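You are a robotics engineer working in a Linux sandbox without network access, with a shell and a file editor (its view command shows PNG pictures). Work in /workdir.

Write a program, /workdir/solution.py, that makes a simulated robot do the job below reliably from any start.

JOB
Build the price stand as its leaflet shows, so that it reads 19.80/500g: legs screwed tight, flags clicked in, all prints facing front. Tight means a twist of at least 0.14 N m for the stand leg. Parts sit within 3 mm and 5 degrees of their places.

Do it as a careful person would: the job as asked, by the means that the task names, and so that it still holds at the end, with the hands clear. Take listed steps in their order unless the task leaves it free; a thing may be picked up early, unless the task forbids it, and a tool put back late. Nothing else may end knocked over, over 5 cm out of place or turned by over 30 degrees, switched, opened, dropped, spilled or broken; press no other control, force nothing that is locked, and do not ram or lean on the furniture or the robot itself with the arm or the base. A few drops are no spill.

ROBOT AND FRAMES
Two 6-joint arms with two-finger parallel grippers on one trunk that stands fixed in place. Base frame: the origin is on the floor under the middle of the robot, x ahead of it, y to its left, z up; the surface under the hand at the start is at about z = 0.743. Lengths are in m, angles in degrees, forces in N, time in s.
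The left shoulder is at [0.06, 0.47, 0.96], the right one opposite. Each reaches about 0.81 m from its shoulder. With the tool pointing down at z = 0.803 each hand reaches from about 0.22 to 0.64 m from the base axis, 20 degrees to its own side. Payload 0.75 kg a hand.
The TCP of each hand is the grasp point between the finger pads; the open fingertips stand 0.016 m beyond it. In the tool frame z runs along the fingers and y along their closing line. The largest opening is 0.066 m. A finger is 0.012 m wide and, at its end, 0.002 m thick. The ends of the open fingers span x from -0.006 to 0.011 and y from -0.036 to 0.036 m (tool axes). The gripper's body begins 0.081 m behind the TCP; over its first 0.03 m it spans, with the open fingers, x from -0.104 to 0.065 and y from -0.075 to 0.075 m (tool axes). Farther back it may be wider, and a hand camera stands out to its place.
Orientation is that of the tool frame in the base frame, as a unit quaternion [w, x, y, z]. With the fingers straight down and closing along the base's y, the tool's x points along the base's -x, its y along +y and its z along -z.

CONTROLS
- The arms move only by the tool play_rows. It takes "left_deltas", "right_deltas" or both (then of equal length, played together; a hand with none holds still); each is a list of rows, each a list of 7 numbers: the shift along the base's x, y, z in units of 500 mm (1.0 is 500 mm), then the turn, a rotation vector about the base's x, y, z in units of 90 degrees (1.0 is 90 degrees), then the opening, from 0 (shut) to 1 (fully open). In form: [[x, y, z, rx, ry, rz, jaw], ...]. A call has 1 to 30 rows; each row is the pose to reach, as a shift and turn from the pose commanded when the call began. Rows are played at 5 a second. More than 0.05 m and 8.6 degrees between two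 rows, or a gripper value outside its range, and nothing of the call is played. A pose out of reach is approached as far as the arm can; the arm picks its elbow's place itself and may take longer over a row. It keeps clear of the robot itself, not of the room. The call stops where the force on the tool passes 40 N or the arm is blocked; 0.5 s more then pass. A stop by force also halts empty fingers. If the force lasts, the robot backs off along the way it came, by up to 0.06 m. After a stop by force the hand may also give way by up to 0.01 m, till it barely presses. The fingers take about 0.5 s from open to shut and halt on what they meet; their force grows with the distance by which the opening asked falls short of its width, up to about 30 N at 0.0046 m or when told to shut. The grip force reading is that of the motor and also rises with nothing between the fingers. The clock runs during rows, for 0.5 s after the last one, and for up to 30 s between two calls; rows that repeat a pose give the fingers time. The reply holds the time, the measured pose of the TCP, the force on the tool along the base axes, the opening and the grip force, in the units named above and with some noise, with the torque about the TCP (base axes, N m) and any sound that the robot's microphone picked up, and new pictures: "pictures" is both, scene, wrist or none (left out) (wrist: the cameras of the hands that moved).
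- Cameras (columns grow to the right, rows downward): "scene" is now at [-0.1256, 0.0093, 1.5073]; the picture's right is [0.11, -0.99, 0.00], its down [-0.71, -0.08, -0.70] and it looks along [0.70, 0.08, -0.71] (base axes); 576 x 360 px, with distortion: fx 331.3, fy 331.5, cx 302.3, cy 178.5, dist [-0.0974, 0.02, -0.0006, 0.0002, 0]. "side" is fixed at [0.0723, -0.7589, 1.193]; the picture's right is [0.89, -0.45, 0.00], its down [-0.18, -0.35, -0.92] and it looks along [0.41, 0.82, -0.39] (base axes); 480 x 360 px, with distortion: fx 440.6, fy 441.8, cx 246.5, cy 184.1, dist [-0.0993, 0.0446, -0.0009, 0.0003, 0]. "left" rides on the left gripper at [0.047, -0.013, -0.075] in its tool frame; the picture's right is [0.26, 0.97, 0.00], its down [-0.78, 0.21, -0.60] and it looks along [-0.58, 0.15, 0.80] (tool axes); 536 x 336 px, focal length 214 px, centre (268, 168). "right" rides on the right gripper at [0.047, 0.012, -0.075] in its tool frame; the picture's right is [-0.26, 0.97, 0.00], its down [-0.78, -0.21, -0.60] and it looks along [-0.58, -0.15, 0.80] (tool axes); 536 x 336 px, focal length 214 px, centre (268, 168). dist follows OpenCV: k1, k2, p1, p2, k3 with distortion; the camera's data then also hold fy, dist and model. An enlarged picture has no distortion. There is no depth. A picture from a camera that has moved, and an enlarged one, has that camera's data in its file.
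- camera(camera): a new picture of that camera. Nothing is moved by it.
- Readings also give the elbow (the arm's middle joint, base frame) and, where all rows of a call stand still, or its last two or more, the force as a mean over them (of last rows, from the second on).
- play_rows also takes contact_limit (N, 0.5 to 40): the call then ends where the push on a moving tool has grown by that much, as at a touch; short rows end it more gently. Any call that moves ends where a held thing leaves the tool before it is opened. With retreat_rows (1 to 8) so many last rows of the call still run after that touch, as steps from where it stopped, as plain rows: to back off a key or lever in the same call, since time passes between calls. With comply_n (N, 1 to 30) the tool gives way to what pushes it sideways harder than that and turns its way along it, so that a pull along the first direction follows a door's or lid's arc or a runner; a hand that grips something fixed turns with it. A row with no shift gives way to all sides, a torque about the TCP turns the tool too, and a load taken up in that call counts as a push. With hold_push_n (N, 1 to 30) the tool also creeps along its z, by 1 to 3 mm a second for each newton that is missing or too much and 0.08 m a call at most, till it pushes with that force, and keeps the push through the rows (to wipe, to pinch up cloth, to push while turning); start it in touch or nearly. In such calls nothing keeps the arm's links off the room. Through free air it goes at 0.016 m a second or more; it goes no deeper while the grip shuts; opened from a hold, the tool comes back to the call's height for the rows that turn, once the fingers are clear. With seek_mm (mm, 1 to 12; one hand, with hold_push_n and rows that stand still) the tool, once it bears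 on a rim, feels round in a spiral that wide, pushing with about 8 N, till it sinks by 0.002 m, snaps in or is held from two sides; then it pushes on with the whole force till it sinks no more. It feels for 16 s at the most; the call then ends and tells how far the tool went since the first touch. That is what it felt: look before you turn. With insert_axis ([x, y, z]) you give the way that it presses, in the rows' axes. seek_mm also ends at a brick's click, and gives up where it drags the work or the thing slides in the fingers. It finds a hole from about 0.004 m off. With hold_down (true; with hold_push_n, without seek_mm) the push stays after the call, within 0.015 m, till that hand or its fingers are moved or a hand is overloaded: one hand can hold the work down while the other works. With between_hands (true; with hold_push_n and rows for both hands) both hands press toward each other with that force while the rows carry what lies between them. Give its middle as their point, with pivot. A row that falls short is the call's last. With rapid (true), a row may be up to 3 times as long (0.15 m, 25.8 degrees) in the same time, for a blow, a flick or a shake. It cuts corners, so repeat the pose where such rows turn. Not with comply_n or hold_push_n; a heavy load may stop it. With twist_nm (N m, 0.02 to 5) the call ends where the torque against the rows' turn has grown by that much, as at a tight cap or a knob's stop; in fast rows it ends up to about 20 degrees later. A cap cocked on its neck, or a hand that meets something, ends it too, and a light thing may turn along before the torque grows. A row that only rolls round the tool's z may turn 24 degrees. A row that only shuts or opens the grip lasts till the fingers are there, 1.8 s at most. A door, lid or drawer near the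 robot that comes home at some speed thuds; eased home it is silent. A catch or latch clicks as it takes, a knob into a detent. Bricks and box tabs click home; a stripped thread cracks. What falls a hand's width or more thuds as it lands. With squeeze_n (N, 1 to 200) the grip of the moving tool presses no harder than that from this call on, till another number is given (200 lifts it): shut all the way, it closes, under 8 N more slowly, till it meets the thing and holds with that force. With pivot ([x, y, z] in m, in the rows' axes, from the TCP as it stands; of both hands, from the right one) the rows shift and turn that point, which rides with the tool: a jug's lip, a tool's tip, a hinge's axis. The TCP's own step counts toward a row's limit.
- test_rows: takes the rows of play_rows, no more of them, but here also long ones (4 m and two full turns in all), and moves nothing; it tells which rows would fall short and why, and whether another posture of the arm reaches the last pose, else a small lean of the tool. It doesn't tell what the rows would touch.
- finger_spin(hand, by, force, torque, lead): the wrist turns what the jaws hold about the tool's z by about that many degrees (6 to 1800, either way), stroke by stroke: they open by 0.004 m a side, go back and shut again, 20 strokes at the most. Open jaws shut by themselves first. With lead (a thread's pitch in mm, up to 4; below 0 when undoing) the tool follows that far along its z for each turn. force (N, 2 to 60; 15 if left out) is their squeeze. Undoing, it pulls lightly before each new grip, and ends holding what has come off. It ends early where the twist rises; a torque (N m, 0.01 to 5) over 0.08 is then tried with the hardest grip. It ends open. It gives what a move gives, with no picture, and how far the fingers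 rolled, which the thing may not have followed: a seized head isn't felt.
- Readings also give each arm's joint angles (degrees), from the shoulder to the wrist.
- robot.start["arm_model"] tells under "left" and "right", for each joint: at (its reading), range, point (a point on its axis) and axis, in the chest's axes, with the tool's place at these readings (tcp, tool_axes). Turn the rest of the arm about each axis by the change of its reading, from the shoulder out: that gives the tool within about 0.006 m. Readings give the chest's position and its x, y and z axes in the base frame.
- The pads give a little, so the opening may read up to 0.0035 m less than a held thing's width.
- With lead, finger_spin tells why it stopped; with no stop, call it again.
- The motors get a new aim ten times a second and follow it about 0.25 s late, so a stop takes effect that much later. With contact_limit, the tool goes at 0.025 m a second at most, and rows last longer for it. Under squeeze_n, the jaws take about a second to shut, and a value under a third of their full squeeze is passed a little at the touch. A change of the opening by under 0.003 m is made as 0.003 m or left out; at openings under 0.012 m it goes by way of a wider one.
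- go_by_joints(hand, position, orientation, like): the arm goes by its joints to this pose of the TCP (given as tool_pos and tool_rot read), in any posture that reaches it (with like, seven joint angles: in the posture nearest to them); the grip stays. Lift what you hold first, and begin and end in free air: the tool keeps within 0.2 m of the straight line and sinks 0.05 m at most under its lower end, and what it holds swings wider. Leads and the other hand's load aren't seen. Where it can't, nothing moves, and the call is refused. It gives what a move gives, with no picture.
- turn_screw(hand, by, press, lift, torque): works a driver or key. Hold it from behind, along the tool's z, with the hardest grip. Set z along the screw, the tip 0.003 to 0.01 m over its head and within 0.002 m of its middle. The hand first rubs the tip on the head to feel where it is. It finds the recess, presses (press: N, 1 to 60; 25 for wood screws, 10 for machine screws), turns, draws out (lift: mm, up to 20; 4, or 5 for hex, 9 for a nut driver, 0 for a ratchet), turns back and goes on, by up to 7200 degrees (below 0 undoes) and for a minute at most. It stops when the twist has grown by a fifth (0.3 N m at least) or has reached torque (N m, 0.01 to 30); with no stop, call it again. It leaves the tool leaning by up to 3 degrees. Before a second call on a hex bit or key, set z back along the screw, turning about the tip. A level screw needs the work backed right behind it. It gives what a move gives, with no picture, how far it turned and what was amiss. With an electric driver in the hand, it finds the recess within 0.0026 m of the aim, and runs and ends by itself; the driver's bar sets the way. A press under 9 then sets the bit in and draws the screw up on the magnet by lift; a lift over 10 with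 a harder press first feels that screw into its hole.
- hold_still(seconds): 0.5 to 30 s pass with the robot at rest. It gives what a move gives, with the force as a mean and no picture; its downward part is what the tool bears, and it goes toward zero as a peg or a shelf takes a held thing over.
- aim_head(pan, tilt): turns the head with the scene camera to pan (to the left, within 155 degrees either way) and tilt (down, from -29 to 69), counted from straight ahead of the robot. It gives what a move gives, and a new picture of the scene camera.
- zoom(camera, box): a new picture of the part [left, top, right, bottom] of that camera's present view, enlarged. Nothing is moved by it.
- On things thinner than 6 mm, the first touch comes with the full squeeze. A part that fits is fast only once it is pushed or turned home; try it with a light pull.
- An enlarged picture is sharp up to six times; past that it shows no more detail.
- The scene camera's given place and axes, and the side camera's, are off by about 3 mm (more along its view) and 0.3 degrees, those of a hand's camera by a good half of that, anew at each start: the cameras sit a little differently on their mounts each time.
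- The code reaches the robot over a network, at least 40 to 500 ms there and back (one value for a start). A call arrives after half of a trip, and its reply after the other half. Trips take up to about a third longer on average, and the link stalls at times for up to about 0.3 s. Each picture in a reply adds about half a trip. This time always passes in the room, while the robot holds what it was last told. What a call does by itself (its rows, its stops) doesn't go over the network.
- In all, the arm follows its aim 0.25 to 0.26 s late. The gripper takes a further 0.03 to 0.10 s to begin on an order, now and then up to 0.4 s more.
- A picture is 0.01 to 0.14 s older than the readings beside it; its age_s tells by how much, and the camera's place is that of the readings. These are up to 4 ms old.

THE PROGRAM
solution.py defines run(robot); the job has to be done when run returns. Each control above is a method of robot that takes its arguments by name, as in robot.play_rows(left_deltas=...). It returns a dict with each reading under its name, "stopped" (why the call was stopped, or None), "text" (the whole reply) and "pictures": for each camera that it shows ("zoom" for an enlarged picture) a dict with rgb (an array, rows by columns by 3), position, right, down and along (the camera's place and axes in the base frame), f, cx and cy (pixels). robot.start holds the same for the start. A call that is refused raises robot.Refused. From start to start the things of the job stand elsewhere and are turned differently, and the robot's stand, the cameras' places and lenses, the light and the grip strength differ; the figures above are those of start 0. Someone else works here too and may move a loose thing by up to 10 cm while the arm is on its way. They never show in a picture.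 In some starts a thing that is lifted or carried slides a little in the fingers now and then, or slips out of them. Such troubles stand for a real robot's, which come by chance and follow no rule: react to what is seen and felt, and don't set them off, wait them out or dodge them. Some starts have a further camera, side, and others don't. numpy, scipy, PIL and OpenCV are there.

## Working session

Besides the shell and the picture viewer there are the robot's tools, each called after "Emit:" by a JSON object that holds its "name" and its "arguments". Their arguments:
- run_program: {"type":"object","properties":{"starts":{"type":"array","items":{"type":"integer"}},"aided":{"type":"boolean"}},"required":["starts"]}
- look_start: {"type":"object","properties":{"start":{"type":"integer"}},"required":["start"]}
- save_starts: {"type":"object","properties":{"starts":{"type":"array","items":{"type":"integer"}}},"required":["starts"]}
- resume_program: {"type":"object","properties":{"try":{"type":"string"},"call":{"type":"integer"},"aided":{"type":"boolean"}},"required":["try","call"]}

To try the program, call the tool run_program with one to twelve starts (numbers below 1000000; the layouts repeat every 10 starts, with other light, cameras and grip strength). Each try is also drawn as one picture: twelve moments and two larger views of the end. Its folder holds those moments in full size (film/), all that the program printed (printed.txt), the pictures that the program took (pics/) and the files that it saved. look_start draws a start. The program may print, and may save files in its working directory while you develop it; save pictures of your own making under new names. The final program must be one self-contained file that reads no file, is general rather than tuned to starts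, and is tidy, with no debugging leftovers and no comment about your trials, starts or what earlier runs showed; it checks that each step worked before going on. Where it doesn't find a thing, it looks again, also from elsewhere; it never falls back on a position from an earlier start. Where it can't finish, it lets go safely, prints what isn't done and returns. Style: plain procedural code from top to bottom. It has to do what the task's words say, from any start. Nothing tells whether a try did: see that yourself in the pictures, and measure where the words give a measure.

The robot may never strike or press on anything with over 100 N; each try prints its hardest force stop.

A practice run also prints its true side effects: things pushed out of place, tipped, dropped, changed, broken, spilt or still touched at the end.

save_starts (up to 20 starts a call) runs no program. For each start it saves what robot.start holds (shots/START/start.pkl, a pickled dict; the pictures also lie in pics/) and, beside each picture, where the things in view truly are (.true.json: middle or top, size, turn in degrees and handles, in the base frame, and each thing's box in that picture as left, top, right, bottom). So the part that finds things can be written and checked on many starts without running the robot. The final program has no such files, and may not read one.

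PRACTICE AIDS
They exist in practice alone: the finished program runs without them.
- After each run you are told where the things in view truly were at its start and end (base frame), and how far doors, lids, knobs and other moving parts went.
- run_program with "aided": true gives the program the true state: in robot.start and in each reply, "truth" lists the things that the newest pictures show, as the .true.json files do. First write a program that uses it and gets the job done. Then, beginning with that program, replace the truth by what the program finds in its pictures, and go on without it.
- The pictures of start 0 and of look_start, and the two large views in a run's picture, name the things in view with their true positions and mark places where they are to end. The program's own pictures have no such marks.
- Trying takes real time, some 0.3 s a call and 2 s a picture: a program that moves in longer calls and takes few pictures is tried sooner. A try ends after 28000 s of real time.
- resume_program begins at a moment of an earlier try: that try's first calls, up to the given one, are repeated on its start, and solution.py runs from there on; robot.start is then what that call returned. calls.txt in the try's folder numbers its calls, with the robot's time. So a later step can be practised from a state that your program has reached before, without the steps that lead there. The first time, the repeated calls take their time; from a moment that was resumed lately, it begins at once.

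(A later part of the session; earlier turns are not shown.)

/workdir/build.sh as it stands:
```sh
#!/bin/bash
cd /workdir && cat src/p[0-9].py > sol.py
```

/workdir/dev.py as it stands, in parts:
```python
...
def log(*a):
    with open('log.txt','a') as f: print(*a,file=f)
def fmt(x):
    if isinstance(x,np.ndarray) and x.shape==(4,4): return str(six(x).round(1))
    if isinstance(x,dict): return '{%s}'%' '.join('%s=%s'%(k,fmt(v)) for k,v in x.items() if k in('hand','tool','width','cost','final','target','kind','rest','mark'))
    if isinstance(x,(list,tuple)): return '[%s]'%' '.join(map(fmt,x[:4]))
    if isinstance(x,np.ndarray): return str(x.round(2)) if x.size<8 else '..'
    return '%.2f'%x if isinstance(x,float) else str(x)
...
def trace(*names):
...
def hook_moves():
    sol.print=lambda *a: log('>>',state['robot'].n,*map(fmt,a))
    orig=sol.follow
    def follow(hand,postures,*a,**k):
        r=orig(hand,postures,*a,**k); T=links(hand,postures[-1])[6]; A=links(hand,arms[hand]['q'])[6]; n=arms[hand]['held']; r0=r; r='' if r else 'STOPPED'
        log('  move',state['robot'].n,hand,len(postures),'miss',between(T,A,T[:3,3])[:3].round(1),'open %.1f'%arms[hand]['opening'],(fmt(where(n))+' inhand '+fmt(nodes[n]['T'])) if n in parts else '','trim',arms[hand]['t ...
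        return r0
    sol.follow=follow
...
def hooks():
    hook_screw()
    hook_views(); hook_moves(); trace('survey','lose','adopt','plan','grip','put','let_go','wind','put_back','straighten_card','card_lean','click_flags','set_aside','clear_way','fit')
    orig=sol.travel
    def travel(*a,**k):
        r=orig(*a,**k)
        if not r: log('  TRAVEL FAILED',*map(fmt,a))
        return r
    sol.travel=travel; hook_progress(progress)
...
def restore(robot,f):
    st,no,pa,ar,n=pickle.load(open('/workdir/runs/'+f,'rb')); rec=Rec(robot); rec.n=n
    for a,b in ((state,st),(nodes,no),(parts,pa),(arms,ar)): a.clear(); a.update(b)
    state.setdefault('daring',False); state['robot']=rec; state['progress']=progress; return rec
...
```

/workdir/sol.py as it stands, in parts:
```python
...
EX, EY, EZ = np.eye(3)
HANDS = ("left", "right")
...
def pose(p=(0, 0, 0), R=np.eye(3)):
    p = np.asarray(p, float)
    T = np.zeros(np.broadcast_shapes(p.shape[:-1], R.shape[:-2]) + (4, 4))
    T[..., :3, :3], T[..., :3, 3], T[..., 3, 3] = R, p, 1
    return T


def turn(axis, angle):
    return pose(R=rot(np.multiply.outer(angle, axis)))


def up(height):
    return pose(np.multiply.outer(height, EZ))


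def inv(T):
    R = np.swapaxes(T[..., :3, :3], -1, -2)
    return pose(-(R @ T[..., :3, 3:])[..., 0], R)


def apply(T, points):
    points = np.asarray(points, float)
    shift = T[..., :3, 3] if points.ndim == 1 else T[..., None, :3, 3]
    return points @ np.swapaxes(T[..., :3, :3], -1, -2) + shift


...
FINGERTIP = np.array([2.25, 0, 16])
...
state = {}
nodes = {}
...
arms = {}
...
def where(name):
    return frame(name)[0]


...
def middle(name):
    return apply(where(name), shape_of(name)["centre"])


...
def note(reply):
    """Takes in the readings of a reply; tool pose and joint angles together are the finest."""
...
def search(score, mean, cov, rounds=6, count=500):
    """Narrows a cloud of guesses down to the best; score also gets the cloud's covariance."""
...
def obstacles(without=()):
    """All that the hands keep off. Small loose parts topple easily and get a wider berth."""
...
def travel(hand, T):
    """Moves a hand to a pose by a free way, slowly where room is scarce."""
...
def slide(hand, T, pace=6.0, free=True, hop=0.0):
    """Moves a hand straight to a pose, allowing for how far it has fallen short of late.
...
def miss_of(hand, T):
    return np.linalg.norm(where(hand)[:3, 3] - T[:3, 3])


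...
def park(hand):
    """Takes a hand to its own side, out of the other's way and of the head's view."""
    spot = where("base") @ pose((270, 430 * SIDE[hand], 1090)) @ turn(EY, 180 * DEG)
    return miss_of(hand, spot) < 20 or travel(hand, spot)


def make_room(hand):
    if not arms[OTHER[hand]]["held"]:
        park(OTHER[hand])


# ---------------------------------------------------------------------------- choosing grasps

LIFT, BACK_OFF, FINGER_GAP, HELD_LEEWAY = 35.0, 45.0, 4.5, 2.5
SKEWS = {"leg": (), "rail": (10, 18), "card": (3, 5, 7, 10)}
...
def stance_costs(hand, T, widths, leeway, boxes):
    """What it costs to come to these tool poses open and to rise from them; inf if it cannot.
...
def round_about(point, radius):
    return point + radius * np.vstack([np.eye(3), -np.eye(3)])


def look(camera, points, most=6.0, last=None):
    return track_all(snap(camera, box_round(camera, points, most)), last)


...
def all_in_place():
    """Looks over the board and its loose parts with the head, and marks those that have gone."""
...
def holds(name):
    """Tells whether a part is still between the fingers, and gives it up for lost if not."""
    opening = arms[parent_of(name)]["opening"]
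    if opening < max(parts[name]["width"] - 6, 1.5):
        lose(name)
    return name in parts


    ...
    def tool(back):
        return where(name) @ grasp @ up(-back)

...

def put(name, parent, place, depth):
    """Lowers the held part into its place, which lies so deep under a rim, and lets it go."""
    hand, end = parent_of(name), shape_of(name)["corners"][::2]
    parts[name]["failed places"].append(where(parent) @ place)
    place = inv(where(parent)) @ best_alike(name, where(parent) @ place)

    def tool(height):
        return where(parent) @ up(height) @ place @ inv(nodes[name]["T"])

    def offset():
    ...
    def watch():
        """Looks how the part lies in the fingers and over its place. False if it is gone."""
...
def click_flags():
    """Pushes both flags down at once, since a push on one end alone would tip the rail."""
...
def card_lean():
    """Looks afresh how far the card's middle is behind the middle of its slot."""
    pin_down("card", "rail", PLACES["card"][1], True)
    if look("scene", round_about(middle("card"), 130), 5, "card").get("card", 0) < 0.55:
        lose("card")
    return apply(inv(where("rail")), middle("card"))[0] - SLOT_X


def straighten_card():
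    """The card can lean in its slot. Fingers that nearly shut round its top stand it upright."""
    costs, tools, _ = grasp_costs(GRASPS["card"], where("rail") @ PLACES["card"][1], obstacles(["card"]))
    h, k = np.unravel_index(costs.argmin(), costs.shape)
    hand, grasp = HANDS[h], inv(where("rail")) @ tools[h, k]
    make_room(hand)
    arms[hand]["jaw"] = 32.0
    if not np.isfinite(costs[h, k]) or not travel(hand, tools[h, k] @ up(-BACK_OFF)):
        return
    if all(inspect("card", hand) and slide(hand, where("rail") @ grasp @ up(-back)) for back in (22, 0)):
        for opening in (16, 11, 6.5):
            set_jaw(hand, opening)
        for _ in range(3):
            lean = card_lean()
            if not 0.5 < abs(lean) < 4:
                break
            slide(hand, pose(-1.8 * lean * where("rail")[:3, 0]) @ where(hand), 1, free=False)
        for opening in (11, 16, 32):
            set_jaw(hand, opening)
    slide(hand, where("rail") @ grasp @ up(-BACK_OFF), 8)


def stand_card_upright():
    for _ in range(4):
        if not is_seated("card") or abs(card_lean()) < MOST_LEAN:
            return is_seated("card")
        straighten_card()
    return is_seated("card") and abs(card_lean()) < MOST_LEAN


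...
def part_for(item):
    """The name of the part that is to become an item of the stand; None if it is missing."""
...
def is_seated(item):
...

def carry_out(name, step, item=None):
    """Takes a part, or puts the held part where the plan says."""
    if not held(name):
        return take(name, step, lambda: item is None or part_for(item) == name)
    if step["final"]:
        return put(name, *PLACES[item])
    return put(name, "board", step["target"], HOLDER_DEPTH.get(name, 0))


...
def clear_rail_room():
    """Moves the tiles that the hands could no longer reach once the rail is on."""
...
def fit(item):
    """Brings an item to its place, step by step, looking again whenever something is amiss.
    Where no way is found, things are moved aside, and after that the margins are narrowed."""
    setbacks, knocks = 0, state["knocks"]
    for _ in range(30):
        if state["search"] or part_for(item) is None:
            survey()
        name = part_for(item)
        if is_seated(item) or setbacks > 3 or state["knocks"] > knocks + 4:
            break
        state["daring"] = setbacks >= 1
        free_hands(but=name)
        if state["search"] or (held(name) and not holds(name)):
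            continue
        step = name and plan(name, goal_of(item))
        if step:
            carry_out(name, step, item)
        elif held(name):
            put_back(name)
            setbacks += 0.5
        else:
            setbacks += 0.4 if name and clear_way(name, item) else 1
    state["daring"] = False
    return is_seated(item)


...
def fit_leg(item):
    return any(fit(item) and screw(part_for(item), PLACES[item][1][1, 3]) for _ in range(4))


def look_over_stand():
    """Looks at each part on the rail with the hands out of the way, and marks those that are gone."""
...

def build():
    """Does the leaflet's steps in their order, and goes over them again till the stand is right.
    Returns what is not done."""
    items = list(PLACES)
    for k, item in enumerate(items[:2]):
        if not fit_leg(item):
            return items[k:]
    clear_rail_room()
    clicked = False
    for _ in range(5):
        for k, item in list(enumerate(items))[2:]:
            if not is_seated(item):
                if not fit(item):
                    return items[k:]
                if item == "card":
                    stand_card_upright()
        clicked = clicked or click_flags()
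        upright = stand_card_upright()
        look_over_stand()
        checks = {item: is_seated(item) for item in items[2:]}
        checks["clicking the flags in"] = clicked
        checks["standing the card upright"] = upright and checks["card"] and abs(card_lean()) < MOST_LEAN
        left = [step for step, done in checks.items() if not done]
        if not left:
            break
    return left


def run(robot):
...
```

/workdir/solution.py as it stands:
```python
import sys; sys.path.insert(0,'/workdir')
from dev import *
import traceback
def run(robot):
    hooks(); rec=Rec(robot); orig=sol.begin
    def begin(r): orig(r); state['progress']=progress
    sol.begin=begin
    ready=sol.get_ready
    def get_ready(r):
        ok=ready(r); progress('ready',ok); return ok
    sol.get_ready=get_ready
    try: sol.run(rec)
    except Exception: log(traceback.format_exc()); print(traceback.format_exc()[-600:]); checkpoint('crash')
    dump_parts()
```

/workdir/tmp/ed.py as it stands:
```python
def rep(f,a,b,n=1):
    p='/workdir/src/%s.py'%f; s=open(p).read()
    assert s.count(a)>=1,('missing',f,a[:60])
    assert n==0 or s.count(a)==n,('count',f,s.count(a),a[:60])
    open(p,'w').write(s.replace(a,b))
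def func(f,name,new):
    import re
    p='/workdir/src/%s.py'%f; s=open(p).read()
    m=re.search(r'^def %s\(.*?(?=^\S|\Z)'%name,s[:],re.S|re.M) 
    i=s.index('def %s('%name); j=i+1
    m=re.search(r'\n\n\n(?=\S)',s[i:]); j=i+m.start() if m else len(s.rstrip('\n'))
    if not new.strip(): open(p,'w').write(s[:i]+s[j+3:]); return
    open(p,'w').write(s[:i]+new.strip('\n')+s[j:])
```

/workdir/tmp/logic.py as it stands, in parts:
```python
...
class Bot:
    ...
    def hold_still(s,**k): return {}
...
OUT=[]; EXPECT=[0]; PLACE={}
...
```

View /workdir/tmp/a.png

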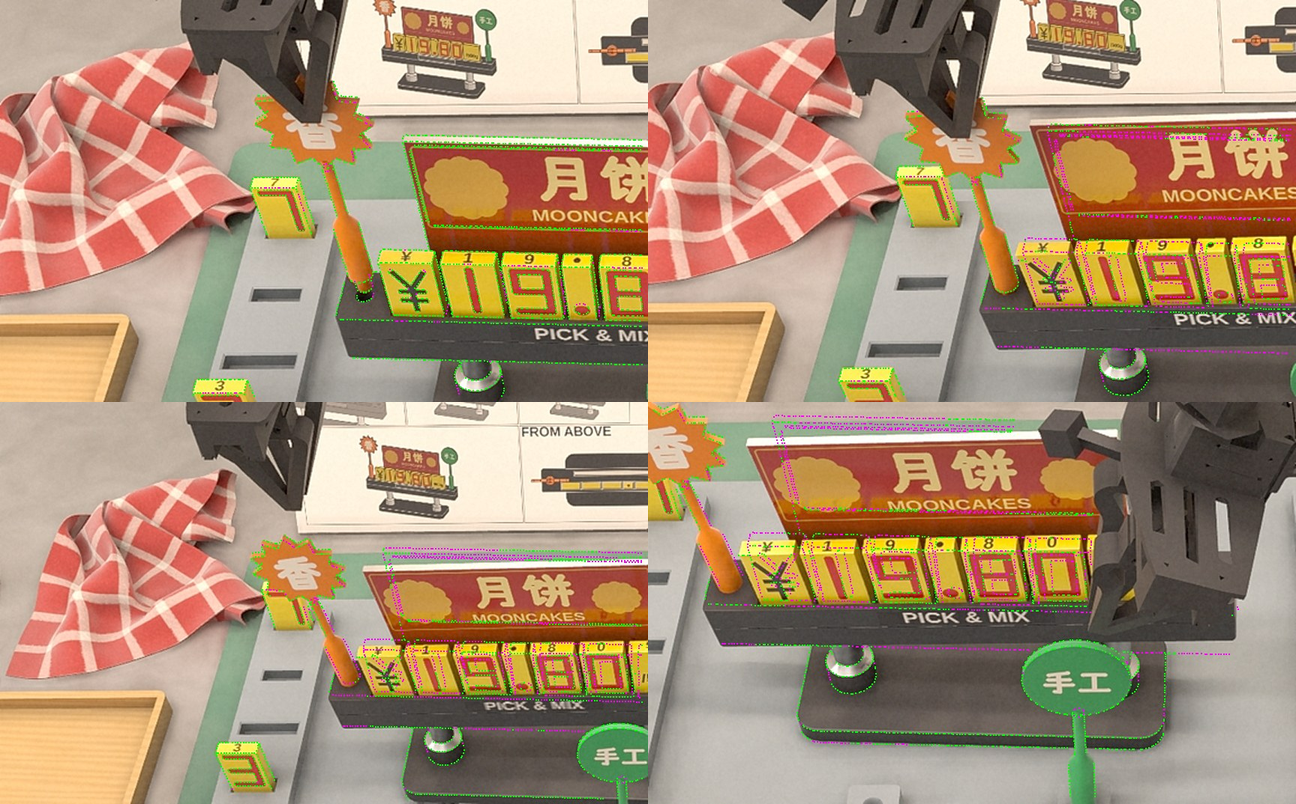

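```bash
cd /workdir && cat > tmp/q6.py <<'E'
import glob,re,sys
for r in sorted(sum([glob.glob('/workdir/runs/%s_*'%a) for a in sys.argv[1:]],[])):
    L=open(r+'/log.txt').read().split('\n'); out=[]
    for i,l in enumerate(L):
        m=re.match(r'#+ \d+ t=\d+ let_go (star|round) rail \[ *-?0\. +-?136\. +36',l)
        if m:
            j=i
            while 'scene' not in L[j]: j-=1
            k=i
            while 'scene' not in L[k]: k+=1
            g=lambda l:'%s/%s'%tuple((re.search(w+r' (\d\.\d\d)',l) or [0,'--'])[1] for w in('rail','card'))
            mv=[x for x in L[j-3:j] if 'move' in x][-1]; z=re.search(r'open \S+ \[(.*?)\]',mv)[1].split()[2]
            out.append('%s z%s %s>%s'%(m[1],z,g(L[j]),g(L[k])))
    print(r[-12:],' | '.join(out))
E
python3 tmp/q6.py 026 027 028
```

```text
026_start130 star z97.5 0.84/0.78>0.77/0.85 | round z98.4 0.86/1.00>0.89/0.84
026_start131 star z98.3 0.94/0.92>0.91/0.97 | round z98. 0.98/0.99>0.94/0.87
026_start132 star z97.5 0.94/0.89>0.77/0.69 | round z98.3 0.92/0.93>0.88/0.78
026_start133 star z97.9 0.77/0.81>0.93/0.80 | round z98.4 0.94/0.95>0.95/0.88
026_start134 star z97.1 0.74/0.98>0.67/0.78 | round z98.4 0.79/0.98>0.72/0.82
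026_start135 star z97.6 0.98/1.00>0.79/0.86 | round z97.5 0.84/0.94>0.77/0.82
026_start136 star z99.3 0.79/0.78>0.90/0.84 | round z97.6 0.86/0.98>0.97/0.82
026_start138 star z97.6 0.92/0.94>0.68/0.87 | round z98.3 0.80/0.84>0.64/0.92
027_start137 star z97.7 0.88/0.95>0.92/0.72 | round z97.6 0.98/1.00>0.89/0.71
027_start139 star z97.7 0.77/0.93>0.78/0.87 | round z97.3 0.92/0.96>0.74/0.92
027_start140 star z97.9 0.93/0.89>0.95/0.86 | round z97.6 0.77/0.84>0.94/0.85
027_start141 star z97.5 0.95/0.88>0.95/0.87 | round z97.7 0.88/0.93>0.98/0.76
027_start142 star z98. 0.79/0.98>0.90/1.00 | round z97.8 0.90/0.97>0.83/0.98
027_start143 star z98. 0.96/0.99>1.00/0.99 | round z97. 0.98/0.96>0.98/0.86
027_start146 star z97.6 0.87/0.96>0.83/0.86 | round z97.3 0.93/0.99>0.94/0.86
027_start148 
028_start144 star z97.6 0.73/0.89>0.74/0.73 | round z97.7 0.89/0.52>0.76/0.69
028_start145 star z98. 0.98/0.99>0.99/0.82 | round z97. 0.99/0.99>0.98/0.83
028_start149 star z97.8 0.81/0.94>0.79/0.69 | round z97.5 0.95/0.97>0.77/0.71
028_start150 star z97.9 0.90/0.92>0.89/0.81 | round z97.7 0.97/0.92>0.88/0.79
028_start153 star z97.7 0.99/1.00>0.98/0.94 | round z97.2 0.88/1.00>0.88/0.99
028_start156 star z97.8 0.80/0.88>0.89/0.86 | round z97.1 0.90/1.00>0.99/0.93
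028_start158 star z97.9 0.86/1.00>0.84/0.96 | round z97.4 0.74/1.00>0.70/1.00
028_start168 star z96.4 0.40/0.33>0.46/0.40
```

```bash
cd /workdir/tmp && cat > e10b.py <<'E'
from ed import *
rep('p6','''def put(name, parent, place, depth):
''','''def guard_rail(hand):
    """Holds shut fingers just over the end tile on a hand's own side, so that the rail cannot tip
    off its legs when the other hand pushes on its far end."""
    tile, angles = part_for("yuan" if hand == "left" else "weight"), np.arange(-60, 61, 10) * DEG
    leans = pose(R=rot([(x, y, 0) for x in angles for y in angles]))[:, None]
    ways = (leans @ turn(EY, np.pi) @ turn(EZ, np.arange(0, 360, 30) * DEG)).reshape(-1, 4, 4)
    spot = pose((POCKET_X, 100 * SIDE[hand], RAIL_TOP - POCKET_DEPTH + 56 + GUARD_GAP))
    ways = spot @ up(5 * np.abs(ways[:, 2, 0])) @ ways @ pose(-FINGERTIP)
    shut, leeway = np.outer((-2 * FINGER_GAP, 0), np.ones(len(ways)))
    costs = stance_costs(hand, where("rail") @ ways, shut, leeway, obstacles([tile]))
    way, arms[hand]["jaw"] = ways[costs.argmin()], 0.0
    if np.isfinite(costs.min()) and travel(hand, where("rail") @ way @ up(-BACK_OFF)):
        for back in (16, 0):
            look(hand + " camera", round_about(apply(where("rail"), spot[:3, 3]), 70), 4)
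            slide(hand, where("rail") @ way @ up(-back))


def put(name, parent, place, depth):
''')
rep('p6','''    make_room(hand)
    arrived = travel(hand, tool(depth + 20))
    if not holds(name) or not arrived or not all_in_place() or not watch():
        return False
''','''    make_room(hand)
    arrived = travel(hand, tool(depth + 20))
    if not holds(name) or not arrived or not all_in_place() or not watch():
        return False
    if parent == "rail" and SIDE[hand] * place[1, 3] > HOLE_Y - 5 and not arms[OTHER[hand]]["held"]:
        guard_rail(OTHER[hand])
''')
rep('p4','LIFT, BACK_OFF, FINGER_GAP, HELD_LEEWAY = 35.0, 45.0, 4.5, 2.5','LIFT, BACK_OFF, FINGER_GAP, GUARD_GAP, HELD_LEEWAY = 35.0, 45.0, 4.5, 3.0, 2.5')
rep('p7','''        if is_seated(item) or setbacks > 3 or state["knocks"] > knocks + 4:
            break
''','''        if is_seated(item) or setbacks > 3 or state["knocks"] > knocks + 4 or lacks_rail(item):
            break
''')
rep('p7','''def carry_out(name, step, item=None):''','''def lacks_rail(item):
    return PLACES[item][0] == "rail" and not is_seated("rail")


def carry_out(name, step, item=None):''')
func('p7','build','''
def build():
    """Does the leaflet's steps in their order, and goes over them again till the stand is right.
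    Returns what is not done."""
    items = list(PLACES)
    for k, item in enumerate(items[:2]):
        if not fit_leg(item):
            return items[k:]
    clear_rail_room()
    clicked = False
    for _ in range(5):
        failed = next((item for item in items[2:] if not is_seated(item) and not fit(item)), None)
        if failed:
            left = [item for item in items[2:] if lacks_rail(item) or not is_seated(item)]
            if lacks_rail(failed):
                continue
            break
        clicked = clicked or click_flags()
        upright = stand_card_upright()
        look_over_stand()
        checks = {item: is_seated(item) for item in items[2:]}
        checks["clicking the flags in"] = clicked
        checks["standing the card upright"] = upright and checks["card"] and abs(card_lean()) < MOST_LEAN
        left = [step for step, done in checks.items() if not done]
        if not left:
            break
    return left
''')
E
grep -n "stand_card_upright\|straighten_card" ../runs/028_start1[45]*/log.txt | grep "t=" | cut -c1-90; grep -c "PROGRESS straight" ../runs/028*/log.txt; for r in ../runs/028_* ../runs/027_*; do echo $r $(grep -E "PROGRESS (card|click|straight)|card_lean ->|straighten_card ->" $r/log.txt | sed -E 's/.*card_lean -> (\S+).*/\1/; s/.*straighten_card.*/S/; s/PROGRESS (\S+).*/\1/' | tr '\n' ' '); done
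```

```text
../runs/028_start145/log.txt:1100:# 831 t=1481 straighten_card
../runs/028_start149/log.txt:921:# 714 t=1116 straighten_card
../runs/028_start149/log.txt:937:# 730 t=1141 straighten_card
../runs/028_start153/log.txt:1024:# 771 t=1125 straighten_card
../runs/028_start153/log.txt:1040:# 788 t=1151 straighten_card
../runs/028_start153/log.txt:1056:# 804 t=1170 straighten_card
../runs/028_start153/log.txt:1072:# 820 t=1188 straighten_card
../runs/028_start156/log.txt:1102:# 826 t=1232 straighten_card
../runs/028_start158/log.txt:1533:# 1299 t=1884 straighten_card
../runs/028_start158/log.txt:1550:# 1316 t=1909 straighten_card
../runs/028_start158/log.txt:1570:# 1334 t=1931 straighten_card
../runs/028_start144/log.txt:1
../runs/028_start145/log.txt:1
../runs/028_start149/log.txt:1
../runs/028_start150/log.txt:1
../runs/028_start153/log.txt:1
../runs/028_start156/log.txt:1
../runs/028_start158/log.txt:1
../runs/028_start168/log.txt:0
../runs/028_start144 card -0.17 click -0.10 straight -0.05
../runs/028_start145 card -2.28 0.21 S -0.05 click 0.10 straight 0.15
../runs/028_start149 card 3.52 -0.05 S -2.18 0.51 0.09 S 0.06 click 0.29 straight 0.28
../runs/028_start150 card -0.09 click -0.04 straight 0.02
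../runs/028_start153 card 3.49 0.12 S -3.69 -0.44 S -3.67 -0.18 S -3.65 -0.22 S -3.66 click 0.16 straight 0.19
../runs/028_start156 card -3.53 0.38 S 0.19 click 0.14 straight 0.11
../runs/028_start158 card 0.01 click -3.34 0.02 S 3.85 0.69 -0.41 S -2.32 0.63 0.16 S 0.12 straight 0.20
../runs/028_start168 card -0.06
../runs/027_start137 card 0.24 click 3.87 0.05 S 0.30 straight 0.32
../runs/027_start139 card 2.26 0.30 S -0.00 click 0.17 straight 0.22
../runs/027_start140 card -3.58 -0.13 S -3.59 -0.08 S -0.06 click 0.09 straight 0.14
../runs/027_start141 card 3.50 0.64 -0.03 S 3.48 -0.15 S 0.16 click -0.11 straight -0.11
../runs/027_start142 card 0.16 click 0.28 straight 0.41
../runs/027_start143 card -0.05 click 0.09 straight 0.09
../runs/027_start146 card -3.56 0.23 S 0.12 click 0.42 straight 0.44
../runs/027_start148
```

```bash
cd /workdir/tmp && python3 - <<'E'
s=open('e10b.py').read()
s=s.replace('''        failed = next((item for item in items[2:] if not is_seated(item) and not fit(item)), None)
''','''        failed = next((item for item in items[2:] if not fit_on_stand(item)), None)
''')
s+='''
rep('p7',"""def look_over_stand():""","""def fit_on_stand(item):
    if not is_seated(item) and fit(item) and item == "card":
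        stand_card_upright()
    return is_seated(item)


def look_over_stand():""")
'''
open('e10b.py','w').write(s)
E
python3 e10b.py; cd ..; python3 - <<'E'
s=open('/workdir/tmp/logic.py').read()
s=s.replace("hook_moves(); trace(","_gd=sol.guard_rail\ndef guard(h):\n    n=state['robot'].n; _gd(h); OUT.append('G%d/%.0f'%(state['robot'].n-n,np.degrees(np.arccos(-where(h)[2,2]))))\nsol.guard_rail=guard\nhook_moves(); trace(")
open('/workdir/tmp/logic.py','w').write(s)
s=open('/workdir/dev.py').read()
s=s.replace("'put_back','straighten_card'","'put_back','guard_rail','straighten_card'")
open('/workdir/dev.py','w').write(s)
E
(./py tmp/logic.py 30 31 32 33 34 > tmp/la.txt 2>&1 &); sleep 5; ./py tmp/logic.py 35 36 37 38 39 | sed 's/.*card//'; sleep 45; sed 's/.*card//' tmp/la.txt; sed -n '1024,1040p' runs/028_start153/log.txt | cut -c1-200; ls tmp/*.py | tr '\n' ' '
```

```text
 l G3/14 star r G3/30 round l r click S strai [] 42s
 l G3/14 star r G3/28 round l r click S strai [] 33s
 l G3/14 star r G3/32 round l r click S strai [] 22s
 l G3/14 star r G3/28 round l r click S strai [] 40s
 l G3/14 star r G3/28 round l r click S strai [] 15s
 l G3/14 star r G3/28 round l r click S strai [] 36s
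 l G3/14 star r G3/28 round l r click S strai [] 43s
 l G3/14 star r G3/28 round l r click S strai [] 20s
 l G3/14 star r G3/28 round l r click S strai [] 81s
# 771 t=1125 straighten_card
  move 773 right 30 miss [-0.4  0.3  0.5] open 31.8  trim [0. 0. 0.] 
  look 774 scene board 0.95 rail 0.97 foot 1.00 star 0.97 round 0.98 tile44 0.93 tile30_0 0.75 tile30_3 0.92 tile30_4 0.99 tile30_5 0.89 tile30_6 0.89 tile30_7 0.96 tile16 0.95 *card 1.00
  look 775 right board 1.00 rail 0.85 foot 1.00 star 0.91 tile44 1.00 tile30_3 1.00 tile30_4 0.93 tile30_5 1.00 tile30_6 0.96 tile16 1.00 *card 0.97
  move 776 right 4 miss [0.3 0.1 0.3] open 31.8  trim [ 0.2 -0.1 -0.3] 
  look 777 scene board 0.96 rail 0.96 foot 1.00 star 0.97 round 0.99 tile44 0.91 tile30_0 0.78 tile30_3 0.92 tile30_4 0.99 tile30_5 0.89 tile30_6 0.89 tile30_7 0.96 tile16 0.95 *card 1.00
  look 778 right board 0.96 rail 0.92 foot 0.99 star 0.93 tile44 0.95 tile30_3 1.00 tile30_4 0.95 tile30_5 1.00 tile30_6 0.87 tile16 1.00 *card 1.00
  move 779 right 4 miss [-0.  -0.4 -0. ] open 31.8  trim [-0.1  0.  -0.5] 
## 782 t=1144 card_lean
  look 783 scene board 0.93 rail 0.97 foot 1.00 star 0.96 round 0.93 tile44 0.84 tile30_0 0.81 tile30_3 0.91 tile30_4 1.00 tile30_5 0.91 tile30_6 0.91 tile30_7 0.96 tile16 0.95 *card 0.97
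## 783 card_lean -> 0.12 cpu 0
  move 787 right 6 miss [ 0.1 -0.5  1.7] open 31.8  trim [-0.2  0.2 -0.6] 
# 787 straighten_card -> None cpu 1
# 787 t=1151 card_lean
  look 788 scene board 0.93 rail 0.96 foot 1.00 star 0.97 round 0.93 tile44 0.86 tile30_0 0.81 tile30_3 0.91 tile30_4 0.99 tile30_5 0.91 tile30_6 0.91 tile30_7 0.98 tile16 0.95 *card 0.98
# 788 card_lean -> -3.69 cpu 0
# 788 t=1151 straighten_card
tmp/c1.py tmp/c2.py tmp/c3.py tmp/c4.py tmp/d1.py tmp/d2.py tmp/d3.py tmp/d4.py tmp/d5.py tmp/d6.py tmp/d7.py tmp/d8.py tmp/e.py tmp/e1.py tmp/e10a.py tmp/e10b.py tmp/e1a.py tmp/e1b.py tmp/e1c.py tmp/e2.py tmp/e3.py tmp/e3a.py tmp/e3b.py tmp/e3c.py tmp/e81.py tmp/e9a.py tmp/e9b.py tmp/e9c.py tmp/ed.py tmp/f2.py tmp/full.py tmp/g1.py tmp/g2.py tmp/g3.py tmp/g4.py tmp/g5.py tmp/k1.py tmp/legs.py tmp/lg2.py tmp/logic.py tmp/p5_old.py tmp/q.py tmp/q2.py tmp/q3.py tmp/q4.py tmp/q5.py tmp/q6.py tmp/r1.py tmp/r2.py tmp/r3.py tmp/r4.py tmp/r5.py tmp/r6.py tmp/r7.py tmp/r8.py tmp/r9.py tmp/rnd.py tmp/t.py tmp/t1.py tmp/t2.py tmp/t3.py tmp/t4.py tmp/v1.py tmp/v2.py tmp/v3.py tmp/x1.py tmp/x2.py tmp/x3.py 
```

```bash
cd /workdir && cat tmp/r9.py | head -30; grep CHECKPOINT runs/028_start153/log.txt | tail -6; grep CHECKPOINT runs/028_start168/log.txt | tail -4; sed -n '768,773p' runs/028_start153/calls.txt | cut -c1-150
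```

```text
from dev import *
import re,sys,inspect as I
src=I.getsource(sol.nearest_edges).replace('for k in (-1.5, 0, 1.5)) / 3','for k in VAR[0]) / len(VAR[0])').replace('(b > 0.06)','(b > max(VAR[2],VAR[1]*view["grain"]))')
sol.VAR=None; exec(src,sol.__dict__)
VS={'old':((-1.5,0,1.5),0,.06),'3x1.6':((-1.5,0,1.5),1.6,.06),'5x1.2':((-3,-1.5,0,1.5,3),1.2,.05),'5x1.6':((-3,-1.5,0,1.5,3),1.6,.05)}
R={k:{} for k in VS}
for run in sorted(glob.glob('/workdir/runs/025_start*')):
    run=run.split('/')[-1]; L=open('/workdir/runs/%s/log.txt'%run).read().split('\n')
    ns=[int(l.split()[1]) for l in L if re.match(r'  look \d+ .*\*',l)]
    for n in ns[::13]+[209,368]*(run[-3:]=='122'):
        try: v,last=load_look(run,n)
        except Exception: continue
        v['grain']=np.median(np.linalg.norm(v['tones'][:,2:]-v['tones'][:,:-2],axis=2))/2
        sol.VAR=VS['old']; f=track_all(v,last); v['T']=where(v['camera'])
        if last not in f: continue
        for k in VS:
            sol.VAR=VS[k]; c=middle(last); key=parts[last]['kind'][:4]+' '+('scene' if v['camera']=='scene' else 'hand')
            fit=fit_edges([v],printed_shape(last),where(last),c,np.diag((.3*LOOSE)**2),screens(last))
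            d=unit(rng.normal(0,1,3)*(1,1,0))*25
            bad=fit_edges([v],printed_shape(last),pose(d)@where(last),c+d,np.diag((LOOSE*(2,2,2,5,5,5))**2),screens(last))
            if fit and bad: R[k].setdefault(key,[]).append((fit['support'],bad['support']))
            if run[-3:]=='122' and n in(209,368): print(n,k,fit['support'])
for key in sorted(R['old']):
    print('%-11s'%key,len(R['old'][key]),' | '.join('%s good %.2f %.2f bad %.2f %.2f'%(k,*np.percentile(np.array(R[k][key])[:,0],(5,50)),*np.percentile(np.array(R[k][key])[:,1],(50,95))) for k in VS))
CHECKPOINT weight 732
CHECKPOINT card 770
CHECKPOINT star 870
CHECKPOINT round 910
CHECKPOINT click 954
CHECKPOINT straight 968
CHECKPOINT weight 946
CHECKPOINT card 986
CHECKPOINT star 1024
CHECKPOINT round 1319
768 1124.7 s play_rows
769 1124.8 s zoom
770 1125.1 s zoom
771 1125.4 s zoom
772 1131.7 s play_rows
773 1133.9 s play_rows
```

```bash
cd /workdir && cat > tmp/x4.py <<'E'
import sys; sys.path.insert(0,'/workdir')
from dev import *
import traceback
def run(robot):
    hooks(); SNAP[0]=False; rec=restore(robot,'028_start153/ck_card.pkl')
    sj=sol.set_jaw
    def lean(tag):
        l=sol.card_lean(); T=nodes['card']['T']; H=[h for h in HANDS if miss_of(h,pose(middle('card')))<200]
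        log('@@',tag,'lean %.2f'%l,fmt(T),[ (round(arms[h]['opening'],1),apply(inv(where('rail'))@where(h),FINGERTIP).round(1)) for h in H]); return l
    def set_jaw(h,o):
        sj(h,o); lean('jaw %.1f'%o)
    sol.set_jaw=set_jaw
    try:
        for k in range(5):
            l=lean('before')
            if abs(l)<1.6 and k>2: break
            sol.straighten_card()
        lean('end')
    except Exception: log(traceback.format_exc())
E
cp tmp/x4.py solution.py; ./build.sh
```

```text
(no output)
```

Emit:
{"name": "resume_program", "arguments": {"try": "028_start153", "call": 770}}

```text
start 153: the program ran to its end; ended at 1195 s after 69 calls; force stops 0; side effects: none; picture: runs/029_start153/film.png
truly, at the start (base frame, m): tile rail middle [0.535, -0.01, 0.768], turned -90.0 degrees; yuan tile middle [0.529, -0.32, 0.764], turned 161.0 degrees; number one tile middle [0.36, 0.278, 0.771], turned -127.0 degrees; number nine tile middle [0.303, -0.171, 0.779], turned 91.0 degrees; point tile middle [0.571, -0.235, 0.78], turned -90.0 degrees; number eight tile middle [0.251, 0.133, 0.745], turned 91.0 degrees; number zero tile middle [0.657, -0.208, 0.748], turned -79.0 degrees; weight tile middle [0.455, 0.215, 0.78], turned -90.0 degrees; red name card middle [0.595, -0.01, 0.814], turned -90.0 degrees; stand leg middle [0.355, 0.145, 0.782], turned -90.0 degrees; stand leg middle [0.355, -0.165, 0.782], turned -90.0 degrees; orange star flag middle [0.33, 0.05, 0.832], turned -90.0 degrees; green round flag middle [0.33, -0.07, 0.831], turned -90.0 degrees; number three tile middle [0.397, 0.215, 0.78], turned -90.0 degrees; number seven tile middle [0.571, 0.215, 0.78], turned -90.0 degrees; stand foot middle [0.43, -0.01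, 0.763], turned -90.0 degrees
truly, at the end (base frame, m): tile rail middle [0.43, -0.011, 0.83], turned -91.0 degrees; yuan tile middle [0.423, 0.091, 0.861], turned -90.0 degrees; number one tile middle [0.422, 0.057, 0.861], turned -90.0 degrees; number nine tile middle [0.422, 0.023, 0.861], turned -91.0 degrees; point tile middle [0.421, -0.004, 0.861], turned -91.0 degrees; number eight tile middle [0.421, -0.031, 0.861], turned -90.0 degrees; number zero tile middle [0.421, -0.064, 0.861], turned -90.0 degrees; weight tile middle [0.421, -0.106, 0.861], turned -91.0 degrees; red name card middle [0.441, -0.012, 0.895], turned -90.0 degrees; stand leg middle [0.431, 0.069, 0.795], turned -81.0 degrees; stand leg middle [0.43, -0.091, 0.795], turned 88.0 degrees; orange star flag middle [0.331, 0.05, 0.832], turned -90.0 degrees; green round flag middle [0.331, -0.07, 0.831], turned -90.0 degrees; stand foot middle [0.431, -0.011, 0.763], turned -91.0 degrees; parts board middle [0.456, -0.01, 0.756], turned -90.0 degrees; number five tile middle [0.339, -0.235, 0.78], turned -90.0 degrees
```

```bash
cd /workdir && R=$(ls -d runs/029*); grep -E "@@|Error|line" $R/log.txt | cut -c1-150
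```

```text
@@ before lean 3.49 [11.2 -0.4 19.9  0.   3.   0. ] [(25.8, array([ 10.4, -37.7, 151.4]))]
@@ jaw 16.0 lean -3.30 [11.  -0.4 19.8  0.  -3.   0. ] [(15.8, array([ 10.2,   0.8, 131.1]))]
@@ jaw 11.0 lean 0.93 [11.2 -0.3 19.8  0.   0.7  0. ] [(10.9, array([ 10.2,   0.4, 131.5]))]
@@ jaw 6.5 lean -0.15 [11.  -0.3 19.8  0.  -0.1 -0. ] [(5.8, array([ 10.4,   1. , 131.9]))]
@@ jaw 11.0 lean -0.38 [11.  -0.3 19.8  0.  -0.4  0. ] [(10.9, array([ 10.3,   0.6, 131.9]))]
@@ jaw 16.0 lean -0.01 [11.1 -0.3 19.8  0.  -0.1 -0. ] [(15.8, array([ 10.6,   1.3, 132.2]))]
@@ jaw 32.0 lean 0.01 [11.1 -0.4 19.8  0.  -0.1  0. ] [(31.8, array([ 11.2,   0.7, 131.9]))]
@@ before lean 0.02 [11.1 -0.3 19.8  0.  -0.1  0. ] [(31.8, array([ 10.5, -14.8, 169.3]))]
@@ jaw 16.0 lean 0.07 [11.  -0.4 19.8  0.   0.1  0. ] [(15.8, array([ 11.1,   0.5, 124.3]))]
@@ jaw 11.0 lean 0.03 [11.1 -0.4 19.8  0.  -0.   0. ] [(10.9, array([ 11.3,   0.2, 124.5]))]
@@ jaw 6.5 lean 0.06 [11.  -0.4 19.8  0.   0.   0. ] [(7.5, array([ 10.5,  -0.5, 125. ]))]
@@ jaw 11.0 lean 0.03 [11.1 -0.3 19.8  0.  -0.1  0. ] [(11.4, array([ 10.8,  -0.6, 125.2]))]
@@ jaw 16.0 lean 0.07 [11.  -0.4 19.8  0.   0.   0. ] [(16.3, array([ 11. ,  -0.1, 124.7]))]
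@@ jaw 32.0 lean 0.05 [11.1 -0.3 19.8  0.  -0.   0. ] [(32.5, array([ 10.1,  -0.7, 125. ]))]
@@ before lean 0.05 [11.1 -0.3 19.8  0.  -0.   0. ] [(32.5, array([ 11.4, -13.9, 172.5]))]
@@ jaw 16.0 lean 0.08 [11.  -0.3 19.8  0.   0.   0. ] [(16.3, array([ 11.6,  -0.2, 127.4]))]
@@ jaw 11.0 lean 0.06 [11.1 -0.3 19.8  0.  -0.   0. ] [(11.4, array([ 11.7,  -0.4, 127.7]))]
@@ jaw 6.5 lean 0.03 [11.1 -0.3 19.8  0.  -0.1  0. ] [(6.8, array([ 11.7,  -0.1, 129.3]))]
@@ jaw 11.0 lean 0.02 [11.1 -0.3 19.8  0.  -0.1  0. ] [(10.9, array([ 11.7,   0.2, 129.8]))]
@@ jaw 16.0 lean 0.09 [11.  -0.3 19.8  0.   0.   0. ] [(15.8, array([ 11.7,   0.2, 129.8]))]
@@ jaw 32.0 lean 0.09 [11.  -0.3 19.8  0.   0.   0. ] [(31.8, array([ 12.5,   1.1, 129.5]))]
@@ before lean 0.09 [11.1 -0.3 19.8  0.   0.   0. ] [(31.8, array([ 10.2, -14.8, 169.9]))]
@@ end lean 0.07 [11.1 -0.3 19.8  0.  -0.   0. ] [(31.8, array([ 10.2, -14.8, 169.9]))]
```

```bash
cd /workdir/tmp && cat > e10c.py <<'E'
from ed import *
rep('p6','''        for opening in (16, 11, 6.5):
            set_jaw(hand, opening)
        for _ in range(3):
            lean = card_lean()
            if not 0.5 < abs(lean) < 4:
                break
            slide(hand, pose(-1.8 * lean * where("rail")[:3, 0]) @ where(hand), 1, free=False)
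        for opening in (11, 16, 32):
            set_jaw(hand, opening)
''','''        shift = 0
        for _ in range(8):
            for opening in (6.5, 11):
                set_jaw(hand, opening)
                note(state["robot"].hold_still(seconds=1))
            lean = card_lean()
            if not 0.6 < abs(lean) < 4:
                break
            shift -= 0.5 * np.sign(lean)
            slide(hand, where("rail") @ pose(shift * EX) @ grasp, 1)
        set_jaw(hand, 32)
''')
rep('p6','''        shift = 0
        for _ in range(8):
''','''        shift = 0
        for opening in (16, 11):
            set_jaw(hand, opening)
        for _ in range(8):
''')
rep('p6','''    """The card can lean in its slot. Fingers that nearly shut round its top stand it upright."""''','''    """The card can lean in its slot. Fingers that nearly shut round its top stand it upright;
    if it tips over again as they open, they try a little farther to the other side."""''')
E
python3 e10c.py; cd ..; cat > tmp/x4.py <<'E'
import sys; sys.path.insert(0,'/workdir')
from dev import *
import traceback
def run(robot):
    hooks(); SNAP[0]=False; rec=restore(robot,'028_start153/ck_card.pkl')
    try:
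        for k in range(9):
            log('@@ before %.2f'%sol.card_lean())
            sol.straighten_card()
            l=sol.card_lean(); log('@@ after %.2f'%l)
            if abs(l)<1.6:
                h=[h for h in HANDS if miss_of(h,pose(middle('card')))<200][0]; T=where(h); s=(1,-1,-1)[k%3]
                slide(h,T@up(40)); set_jaw(h,16); slide(h,pose(s*9*EX)@where(h),2); set_jaw(h,32); slide(h,T); park(h)
    except Exception: log(traceback.format_exc())
E
cp tmp/x4.py solution.py; ./build.sh
```

```text
(no output)
```

Emit:
{"name": "resume_program", "arguments": {"try": "028_start153", "call": 770}}

```text
start 153: the program ran to its end; ended at 1513 s after 241 calls; force stops 0; side effects: none; picture: runs/030_start153/film.png
truly, at the start (base frame, m): tile rail middle [0.535, -0.01, 0.768], turned -90.0 degrees; yuan tile middle [0.529, -0.32, 0.764], turned 161.0 degrees; number one tile middle [0.36, 0.278, 0.771], turned -127.0 degrees; number nine tile middle [0.303, -0.171, 0.779], turned 91.0 degrees; point tile middle [0.571, -0.235, 0.78], turned -90.0 degrees; number eight tile middle [0.251, 0.133, 0.745], turned 91.0 degrees; number zero tile middle [0.657, -0.208, 0.748], turned -79.0 degrees; weight tile middle [0.455, 0.215, 0.78], turned -90.0 degrees; red name card middle [0.595, -0.01, 0.814], turned -90.0 degrees; stand leg middle [0.355, 0.145, 0.782], turned -90.0 degrees; stand leg middle [0.355, -0.165, 0.782], turned -90.0 degrees; orange star flag middle [0.33, 0.05, 0.832], turned -90.0 degrees; green round flag middle [0.33, -0.07, 0.831], turned -90.0 degrees; number three tile middle [0.397, 0.215, 0.78], turned -90.0 degrees; number seven tile middle [0.571, 0.215, 0.78], turned -90.0 degrees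; stand foot middle [0.43, -0.01, 0.763], turned -90.0 degrees
truly, at the end (base frame, m): tile rail middle [0.43, -0.011, 0.83], turned -91.0 degrees; yuan tile middle [0.422, 0.091, 0.861], turned -90.0 degrees; number one tile middle [0.422, 0.056, 0.861], turned -90.0 degrees; number nine tile middle [0.421, 0.023, 0.861], turned -91.0 degrees; point tile middle [0.421, -0.004, 0.861], turned -91.0 degrees; number eight tile middle [0.421, -0.031, 0.861], turned -90.0 degrees; number zero tile middle [0.421, -0.065, 0.861], turned -90.0 degrees; weight tile middle [0.42, -0.106, 0.861], turned -91.0 degrees; red name card middle [0.438, -0.012, 0.895], turned -91.0 degrees; stand leg middle [0.432, 0.069, 0.795], turned -81.0 degrees; stand leg middle [0.43, -0.091, 0.795], turned 88.0 degrees; orange star flag middle [0.331, 0.05, 0.832], turned -90.0 degrees; green round flag middle [0.331, -0.07, 0.831], turned -90.0 degrees; clear divider middle [0.39, -0.436, 0.79], turned 0.0 degrees; clear divider middle [0.39, -0.398, 0.79], turned 0.0 degrees; clear divider middle [0.39, -0.474, 0.79], turned 0.0 degrees
```

```bash
cd /workdir && R=$(ls -d runs/030*); grep -E "@@|^## .*card_lean ->|Error|line" $R/log.txt | sed -E 's/.*card_lean -> (\S+).*/\1/' | tr '\n' ' ' | sed 's/@@ before/\n/g'
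```

```text
 3.49 -0.09 @@ after -0.16 
 3.49 -0.11 @@ after -0.14 
 -3.71 -0.03 @@ after -0.01 
 -2.00 1.03 0.52 @@ after 0.05 
 3.52 0.01 @@ after -0.04 
 2.54 -1.91 -0.05 @@ after 0.09 
 -3.67 -2.17 1.94 0.00 @@ after -0.04 
 3.57 0.05 @@ after 0.04 
 -2.19 0.37 @@ after 0.02 
```

```bash
cd /workdir
cat > tmp/x5.py <<'E'
import sys; sys.path.insert(0,'/workdir')
from dev import *
import traceback
def run(robot):
    hooks(); rec=restore(robot,'028_start168/ck_card.pkl')
    sol.fit_leg=lambda i:True; sol.clear_rail_room=lambda:None
    try:
        print(sol.build())
    except Exception: log(traceback.format_exc()); print(traceback.format_exc()[-500:])
E
cp tmp/x5.py solution.py; ./build.sh
```

```text
(no output)
```

Emit:
{"name": "resume_program", "arguments": {"try": "028_start168", "call": 986}}

```text
start 168: the program ran to its end; ended at 1621 s after 170 calls; force stops 0; side effects: none; picture: runs/031_start168/film.png
truly, at the start (base frame, m): tile rail middle [0.582, 0.061, 0.768], turned 91.0 degrees; yuan tile middle [0.491, -0.185, 0.771], turned 48.0 degrees; number one tile middle [0.607, 0.268, 0.779], turned 5.0 degrees; number nine tile middle [0.417, 0.006, 0.779], turned 101.0 degrees; point tile middle [0.621, -0.135, 0.78], turned -90.0 degrees; number eight tile middle [0.348, 0.299, 0.779], turned 85.0 degrees; number zero tile middle [0.566, -0.208, 0.757], turned -120.0 degrees; weight tile middle [0.505, 0.315, 0.78], turned -90.0 degrees; red name card middle [0.645, 0.09, 0.814], turned -90.0 degrees; stand leg middle [0.404, 0.262, 0.762], turned -72.0 degrees; stand leg middle [0.405, -0.065, 0.782], turned -90.0 degrees; orange star flag middle [0.38, 0.15, 0.832], turned -90.0 degrees; green round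 flag middle [0.38, 0.03, 0.831], turned -90.0 degrees; number three tile middle [0.447, 0.315, 0.78], turned -90.0 degrees; number five tile middle [0.389, -0.135, 0.78], turned -90.0 degrees; clear divider middle [0.44, -0.26, 0.79], turned 0.0 degrees
truly, at the end (base frame, m): tile rail middle [0.477, 0.091, 0.83], turned -92.0 degrees; yuan tile middle [0.471, 0.194, 0.861], turned -92.0 degrees; number one tile middle [0.47, 0.159, 0.861], turned -92.0 degrees; number nine tile middle [0.469, 0.125, 0.861], turned -92.0 degrees; point tile middle [0.468, 0.099, 0.861], turned -92.0 degrees; number eight tile middle [0.467, 0.071, 0.861], turned -92.0 degrees; number zero tile middle [0.466, 0.038, 0.861], turned -92.0 degrees; weight tile middle [0.464, -0.003, 0.861], turned -92.0 degrees; red name card middle [0.488, 0.09, 0.895], turned -92.0 degrees; stand leg middle [0.48, 0.171, 0.795], turned 142.0 degrees; stand leg middle [0.473, 0.011, 0.795], turned -112.0 degrees; orange star flag middle [0.482, 0.227, 0.913], turned -92.0 degrees; green round flag middle [0.471, -0.045, 0.911], turned -92.0 degrees; purple price tag middle [0.385, -0.45, 0.768], turned -90.0 degrees; clear divider middle [0.44, -0.374, 0.79], turned 0.0 degrees; clear divider middle [0.44, -0.336, 0.79], turned 0.0 degrees
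[]
```

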